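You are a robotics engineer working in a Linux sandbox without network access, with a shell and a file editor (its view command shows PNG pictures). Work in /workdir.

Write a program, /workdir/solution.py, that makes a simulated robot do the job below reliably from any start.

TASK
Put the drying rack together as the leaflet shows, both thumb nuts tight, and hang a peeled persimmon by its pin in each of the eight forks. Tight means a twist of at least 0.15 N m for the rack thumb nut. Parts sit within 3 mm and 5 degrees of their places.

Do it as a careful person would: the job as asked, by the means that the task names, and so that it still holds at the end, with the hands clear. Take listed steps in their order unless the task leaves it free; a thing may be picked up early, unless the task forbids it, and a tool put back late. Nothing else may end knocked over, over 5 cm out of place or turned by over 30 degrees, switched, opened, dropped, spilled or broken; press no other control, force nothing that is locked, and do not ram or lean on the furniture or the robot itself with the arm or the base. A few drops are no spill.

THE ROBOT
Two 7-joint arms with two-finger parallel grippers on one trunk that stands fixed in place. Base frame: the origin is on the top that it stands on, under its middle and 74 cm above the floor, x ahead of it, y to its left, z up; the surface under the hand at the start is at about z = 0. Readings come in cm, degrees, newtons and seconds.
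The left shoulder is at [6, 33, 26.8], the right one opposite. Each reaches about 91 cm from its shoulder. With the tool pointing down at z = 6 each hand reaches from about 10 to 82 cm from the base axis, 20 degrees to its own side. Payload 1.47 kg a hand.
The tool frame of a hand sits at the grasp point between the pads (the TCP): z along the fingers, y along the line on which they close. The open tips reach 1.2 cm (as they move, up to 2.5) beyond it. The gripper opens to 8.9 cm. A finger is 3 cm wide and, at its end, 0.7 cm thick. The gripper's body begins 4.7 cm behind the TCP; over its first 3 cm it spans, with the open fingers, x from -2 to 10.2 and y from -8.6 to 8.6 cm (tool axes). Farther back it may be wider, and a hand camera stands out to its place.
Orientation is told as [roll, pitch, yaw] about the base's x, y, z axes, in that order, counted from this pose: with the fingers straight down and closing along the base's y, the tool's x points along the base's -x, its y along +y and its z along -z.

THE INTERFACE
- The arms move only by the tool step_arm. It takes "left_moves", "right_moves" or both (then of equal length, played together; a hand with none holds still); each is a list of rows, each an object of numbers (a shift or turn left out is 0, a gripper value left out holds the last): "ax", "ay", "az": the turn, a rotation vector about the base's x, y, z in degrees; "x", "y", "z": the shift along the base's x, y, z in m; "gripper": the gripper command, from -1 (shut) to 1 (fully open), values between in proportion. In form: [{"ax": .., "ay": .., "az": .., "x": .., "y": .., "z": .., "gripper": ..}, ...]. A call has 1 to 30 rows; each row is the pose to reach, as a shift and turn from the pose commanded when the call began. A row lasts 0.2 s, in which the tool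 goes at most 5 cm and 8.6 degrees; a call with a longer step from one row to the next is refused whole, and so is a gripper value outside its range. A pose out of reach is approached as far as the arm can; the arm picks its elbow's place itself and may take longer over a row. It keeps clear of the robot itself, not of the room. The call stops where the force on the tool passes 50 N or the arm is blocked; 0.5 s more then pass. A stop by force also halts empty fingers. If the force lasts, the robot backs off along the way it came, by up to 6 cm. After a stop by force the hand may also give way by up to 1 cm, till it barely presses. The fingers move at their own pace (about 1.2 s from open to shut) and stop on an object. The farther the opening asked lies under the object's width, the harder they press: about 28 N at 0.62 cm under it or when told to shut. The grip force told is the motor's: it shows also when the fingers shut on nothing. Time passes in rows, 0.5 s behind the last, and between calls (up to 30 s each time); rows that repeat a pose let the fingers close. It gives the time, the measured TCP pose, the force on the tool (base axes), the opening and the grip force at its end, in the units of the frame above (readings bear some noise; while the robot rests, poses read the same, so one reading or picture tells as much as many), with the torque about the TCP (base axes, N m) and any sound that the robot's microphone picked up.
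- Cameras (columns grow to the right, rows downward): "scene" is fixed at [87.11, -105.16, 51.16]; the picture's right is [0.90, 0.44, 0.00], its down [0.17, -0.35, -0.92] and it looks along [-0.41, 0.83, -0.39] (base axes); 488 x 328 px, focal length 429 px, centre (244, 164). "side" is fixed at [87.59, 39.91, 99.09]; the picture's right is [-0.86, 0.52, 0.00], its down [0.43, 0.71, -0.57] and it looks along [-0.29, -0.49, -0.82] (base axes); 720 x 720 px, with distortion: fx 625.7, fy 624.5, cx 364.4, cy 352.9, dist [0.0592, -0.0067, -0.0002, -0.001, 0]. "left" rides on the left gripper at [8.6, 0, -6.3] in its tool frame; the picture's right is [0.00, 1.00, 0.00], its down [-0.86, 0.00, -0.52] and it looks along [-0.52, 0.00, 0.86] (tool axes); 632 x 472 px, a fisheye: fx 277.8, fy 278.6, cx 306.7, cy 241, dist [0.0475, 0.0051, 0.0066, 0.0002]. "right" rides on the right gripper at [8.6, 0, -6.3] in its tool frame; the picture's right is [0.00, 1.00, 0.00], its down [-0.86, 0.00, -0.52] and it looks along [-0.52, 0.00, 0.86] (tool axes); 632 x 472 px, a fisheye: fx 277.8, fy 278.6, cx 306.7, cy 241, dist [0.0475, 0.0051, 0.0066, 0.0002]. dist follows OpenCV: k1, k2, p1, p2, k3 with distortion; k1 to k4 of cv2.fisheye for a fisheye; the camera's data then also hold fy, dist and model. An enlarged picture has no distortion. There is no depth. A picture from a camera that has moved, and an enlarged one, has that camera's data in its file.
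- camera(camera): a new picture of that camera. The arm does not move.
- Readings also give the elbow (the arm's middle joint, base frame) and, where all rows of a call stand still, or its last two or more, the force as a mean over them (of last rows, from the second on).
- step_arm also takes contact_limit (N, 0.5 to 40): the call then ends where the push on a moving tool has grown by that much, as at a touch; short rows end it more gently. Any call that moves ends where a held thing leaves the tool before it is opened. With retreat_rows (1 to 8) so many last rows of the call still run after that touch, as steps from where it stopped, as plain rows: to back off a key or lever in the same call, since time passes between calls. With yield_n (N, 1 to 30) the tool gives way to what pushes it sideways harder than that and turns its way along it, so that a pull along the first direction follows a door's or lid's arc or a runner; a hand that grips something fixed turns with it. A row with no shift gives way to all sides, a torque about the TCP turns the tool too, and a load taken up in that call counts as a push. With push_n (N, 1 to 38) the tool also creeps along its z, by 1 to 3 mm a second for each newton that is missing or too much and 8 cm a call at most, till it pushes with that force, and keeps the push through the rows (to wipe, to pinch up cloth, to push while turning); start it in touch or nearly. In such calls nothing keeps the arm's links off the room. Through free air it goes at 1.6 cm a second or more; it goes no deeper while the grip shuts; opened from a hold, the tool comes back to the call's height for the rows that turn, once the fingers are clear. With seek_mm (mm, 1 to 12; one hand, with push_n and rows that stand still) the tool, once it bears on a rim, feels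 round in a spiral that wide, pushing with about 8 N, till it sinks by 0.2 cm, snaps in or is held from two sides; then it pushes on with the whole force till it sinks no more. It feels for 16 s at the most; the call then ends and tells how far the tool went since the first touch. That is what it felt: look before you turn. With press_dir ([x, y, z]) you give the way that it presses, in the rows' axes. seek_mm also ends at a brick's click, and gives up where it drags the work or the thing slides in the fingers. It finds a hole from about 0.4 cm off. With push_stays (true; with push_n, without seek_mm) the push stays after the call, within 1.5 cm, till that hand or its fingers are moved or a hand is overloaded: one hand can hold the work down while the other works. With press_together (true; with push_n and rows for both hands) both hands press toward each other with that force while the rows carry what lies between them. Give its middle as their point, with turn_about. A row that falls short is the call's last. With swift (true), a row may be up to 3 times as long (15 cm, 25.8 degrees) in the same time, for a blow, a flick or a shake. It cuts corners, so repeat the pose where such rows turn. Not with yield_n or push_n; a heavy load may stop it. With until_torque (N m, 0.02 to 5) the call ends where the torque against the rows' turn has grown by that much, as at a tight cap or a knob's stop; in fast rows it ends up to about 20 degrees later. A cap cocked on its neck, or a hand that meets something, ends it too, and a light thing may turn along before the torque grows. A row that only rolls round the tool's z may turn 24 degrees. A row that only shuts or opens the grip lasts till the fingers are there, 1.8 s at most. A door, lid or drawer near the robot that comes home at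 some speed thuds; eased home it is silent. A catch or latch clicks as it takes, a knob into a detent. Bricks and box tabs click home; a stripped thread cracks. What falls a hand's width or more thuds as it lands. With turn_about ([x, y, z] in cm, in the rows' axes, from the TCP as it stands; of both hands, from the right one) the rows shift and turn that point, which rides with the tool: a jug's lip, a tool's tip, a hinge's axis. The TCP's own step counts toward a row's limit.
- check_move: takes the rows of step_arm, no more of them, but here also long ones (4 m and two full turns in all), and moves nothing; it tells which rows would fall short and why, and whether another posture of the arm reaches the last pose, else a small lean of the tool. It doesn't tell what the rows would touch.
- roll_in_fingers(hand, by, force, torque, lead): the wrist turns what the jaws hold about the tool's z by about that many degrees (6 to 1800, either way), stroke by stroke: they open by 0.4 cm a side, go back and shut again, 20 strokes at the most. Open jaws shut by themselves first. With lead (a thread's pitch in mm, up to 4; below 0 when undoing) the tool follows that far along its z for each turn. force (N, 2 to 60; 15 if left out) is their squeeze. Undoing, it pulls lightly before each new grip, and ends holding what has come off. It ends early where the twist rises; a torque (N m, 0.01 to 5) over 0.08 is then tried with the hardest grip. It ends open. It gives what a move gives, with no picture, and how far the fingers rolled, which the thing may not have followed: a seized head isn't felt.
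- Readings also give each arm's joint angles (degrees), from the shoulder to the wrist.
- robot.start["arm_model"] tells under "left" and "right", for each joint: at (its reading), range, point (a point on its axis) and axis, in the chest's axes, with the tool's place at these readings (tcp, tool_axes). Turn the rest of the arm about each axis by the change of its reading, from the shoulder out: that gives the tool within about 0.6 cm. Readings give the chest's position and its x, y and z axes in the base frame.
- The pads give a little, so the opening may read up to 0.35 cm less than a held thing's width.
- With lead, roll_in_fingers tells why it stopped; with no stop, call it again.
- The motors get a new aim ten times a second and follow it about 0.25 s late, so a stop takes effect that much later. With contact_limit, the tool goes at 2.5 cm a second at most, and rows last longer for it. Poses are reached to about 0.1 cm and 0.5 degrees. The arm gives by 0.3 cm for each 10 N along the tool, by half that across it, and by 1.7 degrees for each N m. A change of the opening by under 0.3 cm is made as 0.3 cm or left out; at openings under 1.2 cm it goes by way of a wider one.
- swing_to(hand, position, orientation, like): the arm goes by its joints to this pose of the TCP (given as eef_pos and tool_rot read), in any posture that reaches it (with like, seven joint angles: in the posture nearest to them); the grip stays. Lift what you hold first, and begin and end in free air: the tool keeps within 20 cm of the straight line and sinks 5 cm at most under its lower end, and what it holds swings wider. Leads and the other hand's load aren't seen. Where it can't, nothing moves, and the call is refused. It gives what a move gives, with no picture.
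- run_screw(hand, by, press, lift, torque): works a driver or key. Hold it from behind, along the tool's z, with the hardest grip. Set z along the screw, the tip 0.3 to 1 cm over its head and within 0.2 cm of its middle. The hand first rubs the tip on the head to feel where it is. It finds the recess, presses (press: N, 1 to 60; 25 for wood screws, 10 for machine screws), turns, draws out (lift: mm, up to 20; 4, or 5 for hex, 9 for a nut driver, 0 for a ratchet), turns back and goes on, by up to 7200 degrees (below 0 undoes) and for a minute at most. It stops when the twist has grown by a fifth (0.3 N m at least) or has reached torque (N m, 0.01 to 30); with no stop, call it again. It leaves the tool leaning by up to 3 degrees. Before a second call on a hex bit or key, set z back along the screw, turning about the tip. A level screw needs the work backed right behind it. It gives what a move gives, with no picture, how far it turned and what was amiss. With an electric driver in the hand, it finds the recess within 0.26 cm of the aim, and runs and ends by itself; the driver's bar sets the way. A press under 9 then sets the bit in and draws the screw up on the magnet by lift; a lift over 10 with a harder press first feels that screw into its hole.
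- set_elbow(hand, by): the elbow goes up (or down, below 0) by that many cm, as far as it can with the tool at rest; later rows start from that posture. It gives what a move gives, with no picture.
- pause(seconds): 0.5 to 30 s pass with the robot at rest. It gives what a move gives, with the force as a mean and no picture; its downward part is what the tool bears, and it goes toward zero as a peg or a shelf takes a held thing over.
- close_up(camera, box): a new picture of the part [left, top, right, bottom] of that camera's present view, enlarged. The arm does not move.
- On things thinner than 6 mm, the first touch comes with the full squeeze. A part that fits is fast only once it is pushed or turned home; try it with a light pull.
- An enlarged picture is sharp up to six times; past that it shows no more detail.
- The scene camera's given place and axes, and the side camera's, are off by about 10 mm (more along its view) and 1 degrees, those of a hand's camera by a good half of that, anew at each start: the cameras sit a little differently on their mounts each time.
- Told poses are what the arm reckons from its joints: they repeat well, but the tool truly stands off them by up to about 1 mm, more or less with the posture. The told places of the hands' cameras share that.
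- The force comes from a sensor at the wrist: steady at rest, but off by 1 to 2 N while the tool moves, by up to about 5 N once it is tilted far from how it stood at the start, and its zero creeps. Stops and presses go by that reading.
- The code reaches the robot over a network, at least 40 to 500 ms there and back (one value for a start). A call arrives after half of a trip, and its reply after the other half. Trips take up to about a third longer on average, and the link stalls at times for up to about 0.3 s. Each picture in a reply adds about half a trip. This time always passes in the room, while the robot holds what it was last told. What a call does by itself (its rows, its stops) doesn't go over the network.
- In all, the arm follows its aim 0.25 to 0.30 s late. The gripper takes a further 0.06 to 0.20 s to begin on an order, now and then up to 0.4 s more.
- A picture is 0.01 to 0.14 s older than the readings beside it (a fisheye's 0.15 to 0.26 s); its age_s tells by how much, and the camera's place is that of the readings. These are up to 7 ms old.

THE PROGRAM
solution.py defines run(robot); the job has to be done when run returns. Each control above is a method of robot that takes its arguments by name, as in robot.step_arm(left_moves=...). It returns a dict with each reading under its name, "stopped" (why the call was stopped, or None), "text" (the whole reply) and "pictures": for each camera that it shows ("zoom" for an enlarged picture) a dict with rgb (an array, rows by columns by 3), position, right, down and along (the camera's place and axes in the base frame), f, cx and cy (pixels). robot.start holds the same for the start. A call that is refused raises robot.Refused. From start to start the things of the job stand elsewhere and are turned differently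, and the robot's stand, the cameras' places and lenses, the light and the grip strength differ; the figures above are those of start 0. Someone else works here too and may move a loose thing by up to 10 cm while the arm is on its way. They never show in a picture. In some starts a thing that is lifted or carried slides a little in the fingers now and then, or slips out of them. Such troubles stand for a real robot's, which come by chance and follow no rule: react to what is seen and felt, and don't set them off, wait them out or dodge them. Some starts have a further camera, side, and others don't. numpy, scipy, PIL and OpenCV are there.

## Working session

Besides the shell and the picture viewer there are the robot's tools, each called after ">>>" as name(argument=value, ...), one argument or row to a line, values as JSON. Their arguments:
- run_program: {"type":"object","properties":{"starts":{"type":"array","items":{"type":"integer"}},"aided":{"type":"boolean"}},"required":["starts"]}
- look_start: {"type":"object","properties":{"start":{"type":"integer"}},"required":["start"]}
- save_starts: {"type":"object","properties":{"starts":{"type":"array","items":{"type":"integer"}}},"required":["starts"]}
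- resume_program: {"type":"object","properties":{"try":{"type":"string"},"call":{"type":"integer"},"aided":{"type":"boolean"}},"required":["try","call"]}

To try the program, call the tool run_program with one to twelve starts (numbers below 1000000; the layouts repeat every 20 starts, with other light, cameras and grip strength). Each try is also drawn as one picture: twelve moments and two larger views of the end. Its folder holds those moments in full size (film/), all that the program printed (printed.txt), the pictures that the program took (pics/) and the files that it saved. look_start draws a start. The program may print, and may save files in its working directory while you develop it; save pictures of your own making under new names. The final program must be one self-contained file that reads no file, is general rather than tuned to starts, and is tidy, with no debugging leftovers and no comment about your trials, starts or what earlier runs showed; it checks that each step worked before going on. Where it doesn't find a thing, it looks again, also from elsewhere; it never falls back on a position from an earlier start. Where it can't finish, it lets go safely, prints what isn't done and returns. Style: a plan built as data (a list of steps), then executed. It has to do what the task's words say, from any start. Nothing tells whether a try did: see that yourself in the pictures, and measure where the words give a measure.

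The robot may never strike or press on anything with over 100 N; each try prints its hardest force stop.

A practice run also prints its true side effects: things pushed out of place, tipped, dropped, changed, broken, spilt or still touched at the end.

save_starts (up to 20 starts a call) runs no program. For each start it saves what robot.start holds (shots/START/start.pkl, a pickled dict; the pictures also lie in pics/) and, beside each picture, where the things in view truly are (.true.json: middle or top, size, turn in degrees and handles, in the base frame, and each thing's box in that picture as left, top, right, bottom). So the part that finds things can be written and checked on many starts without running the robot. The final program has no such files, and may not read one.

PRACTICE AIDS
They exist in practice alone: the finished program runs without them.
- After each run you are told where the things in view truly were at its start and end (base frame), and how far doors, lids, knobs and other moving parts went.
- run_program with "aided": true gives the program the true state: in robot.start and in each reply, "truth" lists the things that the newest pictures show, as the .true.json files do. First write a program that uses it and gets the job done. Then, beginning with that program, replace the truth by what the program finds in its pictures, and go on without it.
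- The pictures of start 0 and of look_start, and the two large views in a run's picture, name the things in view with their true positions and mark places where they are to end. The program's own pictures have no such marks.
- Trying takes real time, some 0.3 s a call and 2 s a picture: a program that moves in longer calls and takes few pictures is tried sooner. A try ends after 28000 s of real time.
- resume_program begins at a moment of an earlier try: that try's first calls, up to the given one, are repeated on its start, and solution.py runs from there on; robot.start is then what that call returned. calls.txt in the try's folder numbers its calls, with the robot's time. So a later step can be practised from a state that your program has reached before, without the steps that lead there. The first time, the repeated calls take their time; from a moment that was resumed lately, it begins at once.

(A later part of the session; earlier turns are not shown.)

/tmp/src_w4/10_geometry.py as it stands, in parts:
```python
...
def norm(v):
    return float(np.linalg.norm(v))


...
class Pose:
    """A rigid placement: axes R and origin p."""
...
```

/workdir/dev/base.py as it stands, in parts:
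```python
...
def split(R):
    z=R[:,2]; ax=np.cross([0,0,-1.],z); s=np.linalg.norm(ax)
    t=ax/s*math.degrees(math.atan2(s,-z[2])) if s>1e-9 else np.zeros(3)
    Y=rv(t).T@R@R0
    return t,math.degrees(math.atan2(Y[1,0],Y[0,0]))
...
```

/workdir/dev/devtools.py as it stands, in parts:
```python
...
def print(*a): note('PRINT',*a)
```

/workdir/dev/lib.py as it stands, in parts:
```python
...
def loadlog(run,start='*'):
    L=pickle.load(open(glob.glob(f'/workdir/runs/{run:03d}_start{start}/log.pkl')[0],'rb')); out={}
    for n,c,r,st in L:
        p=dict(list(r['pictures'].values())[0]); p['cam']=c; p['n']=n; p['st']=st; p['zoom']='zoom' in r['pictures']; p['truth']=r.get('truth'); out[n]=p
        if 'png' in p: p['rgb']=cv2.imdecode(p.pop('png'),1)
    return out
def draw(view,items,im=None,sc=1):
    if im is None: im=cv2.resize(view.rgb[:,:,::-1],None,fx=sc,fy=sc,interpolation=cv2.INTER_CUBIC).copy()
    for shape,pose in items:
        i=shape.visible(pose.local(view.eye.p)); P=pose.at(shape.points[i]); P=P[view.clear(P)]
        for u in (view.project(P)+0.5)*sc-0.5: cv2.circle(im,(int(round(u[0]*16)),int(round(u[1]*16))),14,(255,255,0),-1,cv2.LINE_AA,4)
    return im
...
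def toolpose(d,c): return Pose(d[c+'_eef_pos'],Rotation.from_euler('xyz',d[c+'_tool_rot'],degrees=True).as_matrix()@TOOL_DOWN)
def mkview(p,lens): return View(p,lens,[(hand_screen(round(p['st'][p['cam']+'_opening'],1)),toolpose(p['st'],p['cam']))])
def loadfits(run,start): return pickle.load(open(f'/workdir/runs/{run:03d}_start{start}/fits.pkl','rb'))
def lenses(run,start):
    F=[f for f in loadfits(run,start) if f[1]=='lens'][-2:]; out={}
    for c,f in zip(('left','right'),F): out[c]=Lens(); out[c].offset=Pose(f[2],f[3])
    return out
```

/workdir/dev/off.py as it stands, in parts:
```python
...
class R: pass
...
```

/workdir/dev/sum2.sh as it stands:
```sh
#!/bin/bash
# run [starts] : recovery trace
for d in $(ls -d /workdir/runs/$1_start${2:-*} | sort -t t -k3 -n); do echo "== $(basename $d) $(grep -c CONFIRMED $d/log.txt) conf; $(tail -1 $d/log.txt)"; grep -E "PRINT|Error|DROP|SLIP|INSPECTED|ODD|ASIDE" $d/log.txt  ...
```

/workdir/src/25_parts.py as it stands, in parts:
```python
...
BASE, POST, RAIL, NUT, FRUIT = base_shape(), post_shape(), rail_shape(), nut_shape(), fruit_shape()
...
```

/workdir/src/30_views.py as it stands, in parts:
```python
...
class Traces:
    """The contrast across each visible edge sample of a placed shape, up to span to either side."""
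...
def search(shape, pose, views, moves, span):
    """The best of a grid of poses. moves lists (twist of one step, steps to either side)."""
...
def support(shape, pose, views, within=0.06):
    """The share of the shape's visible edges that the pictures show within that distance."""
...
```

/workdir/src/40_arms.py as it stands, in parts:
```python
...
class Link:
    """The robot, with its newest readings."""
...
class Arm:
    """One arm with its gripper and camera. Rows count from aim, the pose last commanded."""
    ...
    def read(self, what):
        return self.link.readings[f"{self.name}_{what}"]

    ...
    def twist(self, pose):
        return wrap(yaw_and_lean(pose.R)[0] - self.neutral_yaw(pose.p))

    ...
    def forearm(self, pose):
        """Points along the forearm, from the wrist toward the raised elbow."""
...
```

```bash
cd /workdir; cat > /tmp/t6.py <<'E'
exec(open('/workdir/dev/off.py').read())
L=loadlog(25,8); ln=lenses(25,8); F=loadfits(25,8)
ims=[]
for n in (117,125):
    f=[f for f in F if f[0]==125 and f[1]=='post'][-1]; P=Pose(f[2],f[3]); k=max(k for k in L if k<=n); v=mkview(L[k],ln[L[k]['cam']])
    tr=Traces(v,POST,P,0.15); print(k,L[k]['cam'],support(POST,P,[v]),tr.weight.sum(),len(tr.points),[round(support(POST,P,[v],w),2) for w in (0.1,0.15,0.2)])
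    ims.append(cv2.resize(draw(v,[(POST,P)]),(600,600)))
cv2.imwrite('/tmp/v/a.png',np.hstack(ims))
E
python3 /tmp/t6.py
```

```text
117 right 0.5517509106633453 158.0 158 [0.58, 0.53, 0.6]
125 left 0.1698568407001617 126.0 126 [0.17, 0.13, 0.27]
```

View /tmp/v/a.png

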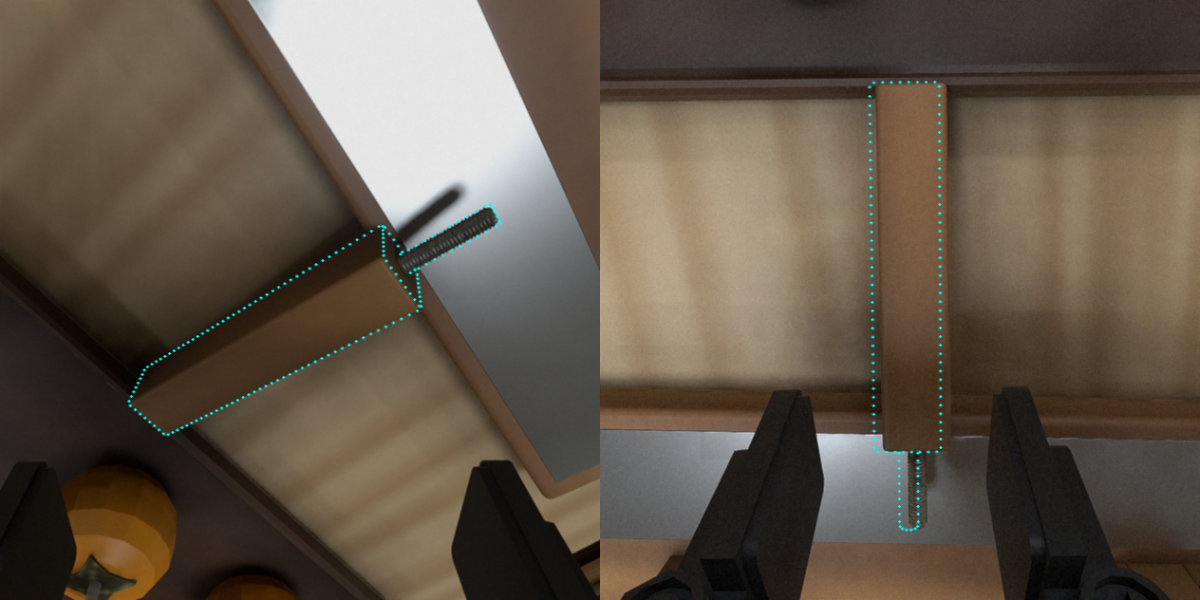

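```bash
cd /workdir; grep -nE "^ *(74[0-9]|9[3-9]|100|13[3-9]) " runs/025_start13/log.txt | cut -c1-260; sed -n '/^ *74[4-7]/p' runs/025_start13/calls.txt | cut -c1-200; cat dev/devtools.py
```

```text
20:93    [check_move] every row is in reach
21:93 ODD r w2.0 lean 30 pitch 60 cost 3.0 tips [-0.37  0.    6.85] open 3.0
22:97 settled post [ 56.08 -25.61   0.92] y-64.7 t90.2 sup [0.58, 0.56, 0.58, 0.48]
23:99    [step_arm] stopped in row 9 (right hand): the force on the tool (touch)
24:100 TROUBLE the fingers met something at the post
25:100 PRINT a post at the first socket: the fingers met something at the post
35:136 settled post [ 56.08 -25.59   1.05] y-59.3 t90.4 sup [0.58, 0.56, 0.59, 0.45]
36:138    [step_arm] stopped in row 10 (right hand): the force on the tool (touch)
37:139 TROUBLE the fingers met something at the post
38:139 PRINT a post at the first socket: the fingers met something at the post
360:740 locate nut [50.57 -5.9   3.89] y-137.8 t179.7 sup 0.63 moved [ 0.15 -0.06  0.2 ]
361:740 recognise thumb nut [50.4 -5.8  2.5] sc0.88 -> [50.6 -5.9  2.7] t180 sup 0.63
362:740 INSPECTED r thumb nut [50.6 -5.9  2.7] t180 sup [0.56, 0.58, 0.65] true [50.6, -5.9, 3.0] t180
363:743    [check_move] every row is in reach
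364:744    [check_move] every row is in reach
365:744 ODD l w2.6 lean 60 pitch 120 cost 8.9 tips [ 0.29 -0.    0.36] open 4.6
366:747    [step_arm] left hand out of reach, approached as far as the arm can: row 19 (row 19: the arm is stretched; short by 0.7 cm and 1.0 degrees)
367:747 TROUBLE step_arm was refused: row 1 steps farther than a row can; nothing moved
368:747 PRINT a tight thumb nut on the first stud: step_arm was refused: row 1 steps farther than a row can; nothing moved
369:748    [step_arm] left hand out of reach, approached as far as the arm can: row 1 (row 1: the arm is stretched; short by 0.4 cm and 0.0 degrees)
744 1635.0 s check_move
745 1636.4 s step_arm
746 1641.5 s step_arm
747 1645.8 s step_arm
import pickle as _pk, builtins as _bi, time as _tm, traceback as _tb
np.set_printoptions(suppress=True,precision=2,linewidth=220)
LOG=[]; NCALL=[0]; TRUTH={}; _F=open('log.txt','w'); _T0=_tm.time()
def note(*a): _bi.print(NCALL[0],*a,file=_F,flush=True)
_call=Link.call
def _logged(self,control,**a):
    r=_call(self,control,**a); NCALL[0]+=1
    if r.get('pictures'):
        key=a.get('camera'); pics={k:{**{x:y for x,y in p.items() if x!='rgb'},'png':cv2.imencode('.png',np.asarray(p['rgb']))[1]} for k,p in r['pictures'].items()}
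        LOG.append((NCALL[0],key,{'pictures':pics,'truth':r.get('truth')},{k:v for k,v in self.readings.items() if k not in('pictures','truth','text')}))
    if r.get('truth'): TRUTH['now']=r['truth']
    extra=[l for l in r['text'].split('\n') if not l.startswith(('left_','right_','left joints','right joints','chest','time_s'))]
    extra=[l.replace('changed by as much as was asked; the commanded pose now lies on the row\'s line, as far along as the tool got','(touch)') for l in extra]
    if control not in('camera','close_up') and extra: note('   [%s]'%control,' | '.join(extra)[:300])
    return r
Link.call=_logged
def show(a,tag=''):
    note(tag,a.name[0],a.read('eef_pos'),a.read('tool_rot'),'F',a.read('contact_force'),'T',a.read('ft_torque'),'o',a.opening,'g',a.read('gripper_force'),'q',[round(q) for q in a.read('joint angles')])
def dump(): _pk.dump(LOG,open('log.pkl','wb'))
def fixed(link,cam,P,half):
    v=View(link.robot.start['pictures'][cam] if cam in link.robot.start['pictures'] else link.call('camera',camera=cam)['pictures'][cam],Lens()); u=np.clip(v.project(np.array(P,float)),half,v.size-half)
    return link.call('close_up',camera=cam,box=[int(x) for x in (*(u-half),*(u+half))])
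def truth(name): return [t for t in TRUTH.get('now',[]) if name in t['name']]
def print(*a): note('PRINT',*a)
```

```bash
cd /workdir; cat > /tmp/t7.py <<'E'
import glob,re,collections,numpy as np
S=collections.defaultdict(list)
for f in sorted(glob.glob('/workdir/runs/02[0-9]_start*/log.txt'))+sorted(glob.glob('/workdir/runs/019_start*/log.txt')):
    L=open(f).read().split('\n')
    for a,b in zip(L,L[1:]):
        if 'CONFIRMED' in b and 'locate' in a:
            m=re.search(r'locate (\w+) .* sup ([\d.]+) moved \[(.*)\]',a); d=np.array([float(x) for x in m[3].split()])
            S[m[1]].append((float(m[2]),round(float(np.linalg.norm(d)),2),f.split('/')[-2]+':'+a.split()[0]))
for k,v in S.items():
    print(k,len(v),'low',sorted(v)[:6]); print('   far',sorted(v,key=lambda x:-x[1])[:5])
E
python3 /tmp/t7.py; dev/sum2.sh 025 16 30; dev/sum2.sh 025 17 60
```

```text
post 46 low [(0.42, 0.78, '025_start16:112'), (0.44, 0.04, '019_start7:93'), (0.44, 0.09, '020_start3:69'), (0.44, 0.09, '020_start7:93'), (0.44, 0.16, '025_start13:243'), (0.45, 0.05, '024_start9:69')]
   far [(0.42, 0.78, '025_start16:112'), (0.49, 0.34, '020_start3:92'), (0.53, 0.26, '020_start1:92'), (0.56, 0.19, '019_start8:93'), (0.56, 0.17, '020_start0:94')]
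rail 21 low [(0.6, 0.17, '020_start12:119'), (0.62, 0.11, '020_start4:121'), (0.63, 0.15, '019_start10:119'), (0.64, 0.05, '020_start0:150'), (0.64, 0.05, '020_start3:120'), (0.64, 0.08, '020_start2:119')]
   far [(0.68, 0.25, '019_start13:121'), (0.6, 0.17, '020_start12:119'), (0.68, 0.16, '020_start9:120'), (0.63, 0.15, '019_start10:119'), (0.66, 0.14, '020_start1:119')]
nut 59 low [(0.54, 0.09, '020_start6:148'), (0.56, 0.12, '020_start0:177'), (0.57, 0.03, '020_start14:336'), (0.57, 0.05, '020_start3:249'), (0.57, 0.09, '020_start6:367'), (0.57, 0.11, '020_start5:147')]
   far [(0.63, 0.24, '020_start3:224'), (0.65, 0.18, '020_start2:229'), (0.6, 0.17, '020_start12:228'), (0.61, 0.17, '020_start12:374'), (0.63, 0.16, '020_start2:144')]
fruit 210 low [(0.55, 0.13, '024_start9:628'), (0.57, 0.11, '020_start2:885'), (0.58, 0.08, '024_start9:1020'), (0.58, 0.11, '020_start3:495'), (0.6, 0.11, '020_start1:511'), (0.62, 0.06, '020_start1:417')]
   far [(0.7, 0.26, '024_start9:1029'), (0.73, 0.25, '024_start9:1026'), (0.7, 0.22, '020_start9:1763'), (0.7, 0.21, '020_start12:511'), (0.69, 0.2, '020_start4:453')]
== 025_start16 2 conf; 374 real 890 cpu 271
59 DROP post [ 47.1 -30.7 14.8] base [-24. 6.5 9.6]
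89 DROP post [ 54.4 -15.1 11.9] base [-8. 0.1 6.6]
127 DROP post [55.2 0.8 13.3] base [ 7.9 -0. 8.1]
154 INSPECTED r post [48.3 -8. 3. ] t90 sup [0.5, 0.46, 0.48] true [47.2, -8.7, 3.0] t90
156 ODD r w2.0 lean 30 pitch 60 cost 0.6
172 ASIDE [41.5 -7. 5.2] t0
213 DROP rail [52.9 21.7 17.6] base [28.7 3.4 16.8]
245 DROP rail [53.5 13.9 17.5] base [20.9 2.4 16.7]
294 a rail at the posts: the rail doesn't sit in the posts
318 INSPECTED r rail [55.3 0.5 13.6] t12 sup [0.39, 0.45, 0.48] true [54.9, -7.3, 11.8] t12
331 a rail at the posts: the part meets nothing where it should
332 a rail at the posts: there is no spot for the rail
339 a rail at the posts: the part meets nothing where it should
340 a rail at the posts: there is no spot for the rail
347 a rail at the posts: the part meets nothing where it should
348 a rail at the posts: there is no spot for the rail
355 a rail at the posts: the part meets nothing where it should
356 a rail at the posts: there is no spot for the rail
363 a rail at the posts: the part meets nothing where it should
364 a rail at the posts: there is no spot for the rail
371 a rail at the posts: the part meets nothing where it should
372 clearing the hands: there is no spot for the rail
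374 clearing the hands: there is no spot for the rail
374 clearing the hands: there is no spot for the rail
374 Not done: the rail at the posts.
374 Not done: the nut at the first stud, the second stud.
374 Not done: the pers at fork 1, fork 2, fork 3, fork 4, fork 5, fork 6, fork 7, fork 8.
== 025_start17 23 conf; 1187 real 1623 cpu 315
59 DROP post [ 45.2 -46.1 14.9] base [ 5.4 27.4 9.6]
91 DROP post [ 58.5 -23.5 14.8] base [-6.2 3.9 9.5]
122 DROP post [ 58.3 -23.6 14.8] base [-5.9 4. 9.5]
149 INSPECTED r post [ 54.5 -34.2 3.8] t53 sup [0.64, 0.57, 0.58] true [54.3, -35.3, 4.6] t53
151 ODD r w2.0 lean 0 pitch 53 cost 0.4
167 ASIDE [44.5 3.5 5.8] t0
230 DROP rail [52.2 -4.4 17.3] base [ 1.5 -14.7 16.5]
269 a rail at the posts: the rail doesn't go down on the posts
271 a rail at the posts: there is no spot for the rail
276 DROP rail [ 52.5 -19. 17.3] base [ 0.1 -0. 16.5]
522 DROP pers [ 58. -28.7 19.8] base [-6.1 9.2 17.6]
547 INSPECTED r pers [ 62.7 -30. 2.5] t90 sup [0.62, 0.48, 0.69] true [63.7, -29.7, 2.5] t90
548 ODD r w1.6 lean 30 pitch 90 cost 2.3
565 ASIDE [56.4 -5.5 2.5] t17
572 fork 1: the pers has moved
603 DROP pers [ 63.7 -36.2 19.7] base [-12.3 16.3 17.5]
629 INSPECTED r pers [ 63.1 -43.2 3.2] t61 sup [0.65, 0.66, 0.71] true [62.9, -44.1, 3.6] t61
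633 ODD r w5.0 lean 0 pitch 61 cost 16.6
650 ASIDE [47.5 5. 3. ] t20
691 DROP pers [57. -8.4 16.8] base [ -3.6 -10.9 14.6]
716 INSPECTED r pers [60.6 -3.5 2.7] t117 sup [0.6, 0.62, 0.62] true [61.2, -2.8, 2.1] t116
718 ODD r w5.0 lean 15 pitch 102 cost 16.5
734 ASIDE [56.5 -5.5 2.7] t116
744 INSPECTED r pers [56.5 -5.5 2.6] t116 sup [0.59, 0.59, 0.59] true [55.6, -5.0, 2.1] t116
747 ODD l w1.6 lean 0 pitch 116 cost 1.2
764 ASIDE [56.5 -5.5 2.5] t19
779 DROP pers [57.5 -6. 16.8] base [ -3.9 -13.4 14.6]
811 DROP pers [57.3 -9. 10.8] base [ -3.9 -10.4 8.6]
871 fork 3: the pin doesn't slide into the fork
876 DROP pers [49.2 -8.7 10.7] base [ 4.2 -10.1 8.6]
903 INSPECTED r pers [47.2 -5.3 2.5] t90 sup [0.58, 0.59, 0.43] true [47.8, -4.4, 2.5] t90
904 ODD r w1.6 lean 15 pitch 105 cost 0.0
919 fork 3: the right hand was stopped: the arm was blocked (upper arm on something outside)
928 fork 3: the pin doesn't slide into the fork
932 fork 3: the right hand was stopped: the arm was blocked (forearm on something outside)
939 DROP pers [49.3 -8.8 10.7] base [ 4.1 -10. 8.6]
994 SLIP [[42.99, 45.99, 34.97], [47.3, -1.69, 23.03]]
994 fork 4: the right hand was stopped: the held thing left the tool
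1022 INSPECTED r pers [49. -5.7 2.5] t90 sup [0.58, 0.63, 0.36] true [48.8, -6.8, 2.5] t90
1023 ODD r w1.6 lean 30 pitch 120 cost 0.8
1040 ASIDE [52. -5.5 2.5] t20
1187 The rack is built and all eight perss hang in it.
```

```bash
cd /workdir; awk '$1>=858 && $1<=945' runs/025_start17/log.txt | grep -v "^[0-9]* loose" | cut -c1-200; awk '$1>=255 && $1<=272' runs/025_start17/log.txt | cut -c1-200
```

```text
858 locate fruit [62.44  5.96  0.53] y-4.1 t0.2 sup 0.76 moved [-0.09  0.05  0.23]
858 inspected l persimmon [62.5  6.   2.7] t0 sup [0.76] true [62.4, 5.9, 3.8] t0
861 settled persimmon [62.45  5.96  0.52] y-28.1 t0.0 sup [0.76, 0.77]
865 took persimmon open 3.6 l [62.32, 5.93, 10.87] [1.0, 0.0, 152.4] F [-0.7, 0.8, -0.7] T [-0.1, -0.09, 0.0] o 1.52 g 4.8 q [18, 37, 9, 85, -5, 58, 1]
867 in hand persimmon change [-0.07  0.    0.01  0.09 -0.13  0.02] o 1.52 g 5.2
868 locate rail [ 52.55 -19.09  12.51] y177.1 t0.2 sup 0.71 moved [ 0.    0.01 -0.01]
870    [step_arm] stopped in row 10 (left hand): the force on the tool (touch)
871 TROUBLE the pin doesn't slide into the fork
871 PRINT a persimmon at fork 3: the pin doesn't slide into the fork
874    [step_arm] heard: thud
876 DROP persimmon [49.2 -8.7 10.7] base [  4.2 -10.1   8.6]
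876 TROUBLE injected
876 PRINT a persimmon at fork 3: injected
881 MOVED peeled persimmon [47.8 -4.4  2.5] yaw 141.0 tilt 90 7.3
897 locate fruit [45.72 -6.48  3.76] y-137.4 t115.4 sup 0.53 moved [-0.19  0.29  0.49]
900 locate fruit [45.74 -6.56  3.58] y-136.7 t115.1 sup 0.33 moved [-0.17  0.21  0.32]
903 locate fruit [45.75 -6.58  3.5 ] y-135.7 t115.9 sup 0.30 moved [-0.16  0.2   0.24]
903 recognise persimmon [47.2 -5.2  2.4] sc0.86 -> [47.2 -5.3  2.5] t90 sup 0.55
903 INSPECTED r persimmon [47.2 -5.3  2.5] t90 sup [0.58, 0.59, 0.43] true [47.8, -4.4, 2.5] t90
904    [check_move] every row is in reach
904 ODD r w1.6 lean 15 pitch 105 cost 0.0 tips [0.58 0.   6.5 ] open 3.6
908 MOVED drying rack leaflet [ 24.7 -18.4  13.3] yaw 92.0 tilt 0 0.8
908 settled persimmon [45.75 -6.94  2.53] y98.4 t89.9 sup [0.57, 0.62, 0.34, 0.66]
914 in hand persimmon change [ 0.21  0.01 -0.05  0.01 33.22 -0.03] o 1.43 g 6.3
914 took persimmon open 3.6 r [48.91, -3.12, 9.78] [0.0, 14.9, -129.6] F [-0.5, -0.5, 1.9] T [-0.05, 0.01, -0.02] o 1.43 g 6.3 q [-91, -24, 124, 126, 45, 33, -49]
915    [check_move] every row is in reach
916    [step_arm] the right forearm leant on something, up to 14 N
917    [step_arm] the right forearm leant on something, up to 15 N
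918 in hand persimmon change [-0.11 -0.    0.22 -0.01 -2.42 -0.04] o 1.43 g 7.1
919    [step_arm] the right forearm leant on something, up to 49 N | hardest press of base, trunk or arm so far: 51 N | stops so far: 1 | stopped in row 3 (right hand): the arm was blocked (upper arm 
919 TROUBLE the right hand was stopped: stopped in row 3 (right hand): the arm was blocked (upper arm on something outside); the commanded pose is now the measured one
919 PRINT a persimmon at fork 3: the right hand was stopped: stopped in row 3 (right hand): the arm was blocked (upper arm on something outside); the commanded pose is now the measured one
920    [step_arm] the right forearm leant on something, up to 9 N | hardest press of base, trunk or arm so far: 51 N | stops so far: 1
922    [step_arm] hardest press of base, trunk or arm so far: 51 N | stops so far: 1
923    [step_arm] the right forearm leant on something, up to 21 N | hardest press of base, trunk or arm so far: 51 N | stops so far: 1
924 MOVED drying rack leaflet [ 26.9 -21.1  13.3] yaw 92.0 tilt 0 3.5
924 in hand persimmon change [-0.04  0.   -0.01 -0.01  1.02 -0.02] o 1.43 g 7.0
925 locate rail [ 52.57 -19.12  12.56] y176.8 t0.6 sup 0.71 moved [ 0.02 -0.03  0.05]
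926    [step_arm] hardest press of base, trunk or arm so far: 51 N | stops so far: 1
927    [step_arm] hardest press of base, trunk or arm so far: 51 N | stops so far: 1 | stopped in row 7 (right hand): the force on the tool (touch)
928    [step_arm] hardest press of base, trunk or arm so far: 51 N | stops so far: 1
928 TROUBLE the pin doesn't slide into the fork
928 PRINT a persimmon at fork 3: the pin doesn't slide into the fork
929    [step_arm] hardest press of base, trunk or arm so far: 51 N | stops so far: 1
930    [check_move] every row is in reach
931    [step_arm] hardest press of base, trunk or arm so far: 51 N | stops so far: 1
932    [step_arm] the right forearm leant on something, up to 16 N | hardest press of base, trunk or arm so far: 51 N | stops so far: 2 | stopped in row 11 (right hand): the arm was blocked (forearm o
932 TROUBLE the right hand was stopped: stopped in row 11 (right hand): the arm was blocked (forearm on something outside); the commanded pose is now the measured one
932 PRINT a persimmon at fork 3: the right hand was stopped: stopped in row 11 (right hand): the arm was blocked (forearm on something outside); the commanded pose is now the measured one
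933    [step_arm] the right forearm leant on something, up to 9 N | hardest press of base, trunk or arm so far: 51 N | stops so far: 2
934 MOVED drying rack leaflet [ 26.3 -21.4  13.3] yaw 94.0 tilt 0 0.7
935    [step_arm] hardest press of base, trunk or arm so far: 51 N | stops so far: 2
936    [step_arm] hardest press of base, trunk or arm so far: 51 N | stops so far: 2
937    [step_arm] hardest press of base, trunk or arm so far: 51 N | stops so far: 2
938    [pause] hardest press of base, trunk or arm so far: 51 N | stops so far: 2
939    [step_arm] hardest press of base, trunk or arm so far: 51 N | stops so far: 2
939 DROP persimmon [49.3 -8.8 10.7] base [  4.1 -10.    8.6]
939 TROUBLE injected
939 PRINT a persimmon at fork 3: injected
940    [step_arm] hardest press of base, trunk or arm so far: 51 N | stops so far: 2
941    [step_arm] right hand out of reach, approached as far as the arm can: row 8 (row 8: the arm is stretched; short by 0.5 cm and 0.0 degrees) | the right upper arm leant on something, up to 4 N | 
942    [step_arm] hardest press of base, trunk or arm so far: 51 N | stops so far: 2
943    [step_arm] hardest press of base, trunk or arm so far: 51 N | stops so far: 2
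944    [step_arm] hardest press of base, trunk or arm so far: 51 N | stops so far: 2
945 MOVED peeled persimmon [50.2 -8.6  3.3] yaw 47.0 tilt 0 4.9
255 settled rail [52.75 -0.07  1.33] y167.2 t0.2 sup [0.68, 0.6]
259 took rail open 4.4 r [60.64, -1.83, 6.2] [0.1, 0.2, 166.9] F [0.2, -0.8, -0.4] T [0.09, -0.04, -0.01] o 2.4 g 27.6 q [39, 42, -12, 86, 10, 53, 37]
261 MOVED fork rail [ 52.6 -19.2  17.6] yaw 176.0 tilt 0 24.6
261 in hand rail change [-0.01 -0.05  0.04  0.18 -0.05  0.44] o 2.4 g 27.1
262 locate base [ 52.62 -19.07  -0.  ] y175.8 t0.1 sup 0.58 moved [-0.01  0.15 -0.  ]
264    [step_arm] stopped in row 24 (right hand): the force on the tool (touch)
264 touch -0.51 z 14.99 in base [0.9  0.01] F [ 0.  -0.8  0.8]
266 touch -1.41 z 13.58 in base [-0.03  0.06] F [ 0.3 -0.8 -0.3]
268    [step_arm] stopped in row 8 (right hand): the force on the tool (touch)
269 pressed False 0.58 [-0.11 -0.03 12.57]
269 TROUBLE the rail doesn't go down on the posts
269 PRINT a rail at the posts: the rail doesn't go down on the posts
271    [check_move] right hand would fall short: row 9, 10 (row 9: joint 7 at its end (1 is at the shoulder); short by 0.4 cm and 22.0 degrees; another posture of the arm reaches the last pose)
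271 TROUBLE there is no spot for the rail
271 PRINT a rail at the posts: there is no spot for the rail
```

```bash
cd /workdir; cat > /tmp/t7.py <<'E'
exec(open('/workdir/dev/off.py').read())
r=R(); r.start=pickle.load(open('/workdir/shots/0/start.pkl','rb')); link=Link(r); arms={n:Arm(link,n) for n in('right','left')}
for run,s in [(25,17),(25,15),(24,9),(20,1),(20,3),(20,5),(20,9)]:
    L=pickle.load(open(f'/workdir/runs/{run:03d}_start{s}/log.pkl','rb')); out=[]
    for n,c,_,st in L:
        P=toolpose(st,c); e=arms[c].forearm(P)[-1]; d=norm(e-st[c+'_elbow']); q=st[c+'_joint angles']
        out.append((n,c[0],round(q[2]),round(d),round(q[6]),round(arms[c].twist(P)),round(st[c+'_elbow'][2]-e[2])))
    D=np.array([o[3] for o in out]); print(run,s,len(D),np.percentile(D,[50,90,99,100]))
    if s==17: print([o for o in out if 740<o[0]<930 and o[1]=='r'][::2]); print([o for o in out if 225<o[0]<270 and o[1]=='r'])
E
python3 /tmp/t7.py
```

```text
25 17 248 [ 1.    6.   18.24 24.  ]
[(741, 'r', 6, 1, 122, -120, 0), (769, 'r', 39, 7, 13, 0, -1), (783, 'r', 19, 3, 35, -40, 0), (787, 'r', 53, 6, 103, -93, -1), (803, 'r', 35, 7, 5, 9, -1), (817, 'r', 16, 2, 68, -71, 0), (833, 'r', 12, 2, -36, 40, 0), (843, 'r', 10, 1, 122, -119, 0), (853, 'r', 25, 3, -75, 80, 0), (891, 'r', 35, 4, 64, -71, 0), (897, 'r', 66, 11, -19, 40, -2), (903, 'r', 78, 14, -94, 120, -3), (914, 'r', 124, 10, -49, 16, -2), (921, 'r', 116, 24, 16, -26, -11), (925, 'r', 98, 12, 104, -124, -8)]
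[(235, 'r', -20, 1, -21, 19, 0), (237, 'r', -8, 0, 6, -6, 0), (239, 'r', 2, 0, 29, -29, 0), (251, 'r', 0, 0, -40, 40, 0), (255, 'r', -12, 3, 37, -43, 0), (261, 'r', -16, 2, 14, -18, 0), (262, 'r', -16, 2, 14, -18, 0)]
25 15 419 [ 2.  9. 20. 30.]
24 9 216 [ 1.  4.  7. 46.]
20 1 91 [ 1.   4.   9.2 11. ]
20 3 113 [ 1.  5.  8. 10.]
20 5 91 [ 1.   4.  10.2 12. ]
20 9 328 [ 2.  5. 11. 16.]
```

```bash
cd /workdir; cat > /tmp/t7.py <<'E'
exec(open('/workdir/dev/off.py').read())
st=pickle.load(open('/workdir/shots/0/start.pkl','rb')); print([j['range'] for j in st['arm_model']['right']['joints']] if 'joints' in st['arm_model']['right'] else str(st['arm_model']['right'])[:900])
for f in sorted(glob.glob('/workdir/runs/020_start*/log.pkl')):
    L=pickle.load(open(f,'rb')); q=np.array([st[c+'_joint angles'][2] for n,c,_,st in L]); n=np.array([l[0] for l in L])
    print(f.split('/')[-2],len(q),(abs(q)>30).sum(),(abs(q)>45).sum(),(abs(q)>60).sum(),abs(q).max().round(),n[abs(q)>45][:8])
L=loadlog(25,17); ln=lenses(25,17); F=loadfits(25,17); ims=[]
for n in (867,868,924,925):
    p=L[n]; v=mkview(p,ln[p['cam']]); f=[f for f in F if f[0]==n][-1]; ims.append(cv2.resize(draw(v,[({'fruit':FRUIT,'rail':RAIL}[f[1]],Pose(f[2],f[3]))]),(500,500)))
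cv2.imwrite('/tmp/v/a.png',np.hstack(ims))
E
python3 /tmp/t7.py
```

```text
{'at': [-46.07, -15.12, -1.91, 122.49, -0.52, 72.57, 132.19], 'range': [[-175.0, 175.0], [-116.0, 118.0], [-175.0, 175.0], [-3.0, 181.0], [-175.0, 175.0], [-95.0, 178.0], [-175.0, 175.0]], 'point': [[6.0, -33.0, 0.0], [6.0, -33.0, 0.0], [0.7, -27.5, 28.29], [4.09, -31.26, 29.66], [27.56, -57.23, 26.83], [27.56, -57.23, 26.83], [32.68, -62.86, 17.13]], 'axis': [[0.0, 0.0, 1.0], [0.7202, 0.6938, 0.0], [-0.181, 0.1879, 0.9654], [0.7422, 0.6702, 0.0087], [0.6415, -0.7066, -0.2986], [0.7403, 0.6722, 0.0], [0.0006, -0.0007, -1.0]], 'slides': [False, False, False, False, False, False, False], 'tcp': [32.69, -62.87, 2.15], 'tool_axes': [[-1.0, -0.0009, -0.0006], [-0.0009, 1.0, -0.0007], [0.0006, -0.0007, -1.0]]}
020_start0 306 29 9 0 56.0 [  27   83   84   94  806  980 1041 1082]
020_start1 91 13 5 0 52.0 [ 27  81  82  92 125]
020_start11 76 7 1 0 47.0 [27]
020_start12 101 14 1 0 45.0 [27]
020_start14 91 37 10 1 78.0 [130 235 245 246 459 460 469 483]
020_start2 254 86 19 0 60.0 [ 82  83  93 134 135 233 236 242]
020_start3 113 20 1 0 45.0 [27]
020_start4 91 33 4 0 56.0 [ 82  83 430 535]
020_start5 91 13 8 0 52.0 [ 27  82  83  93 128 131 137 138]
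020_start6 115 25 7 2 70.0 [129 132 138 139 148 229 233]
020_start7 91 25 6 0 54.0 [ 58  59 128 441 442 474]
020_start9 328 55 34 21 141.0 [1568 1586 1599 1606 1613 1617 1624 1632]
```

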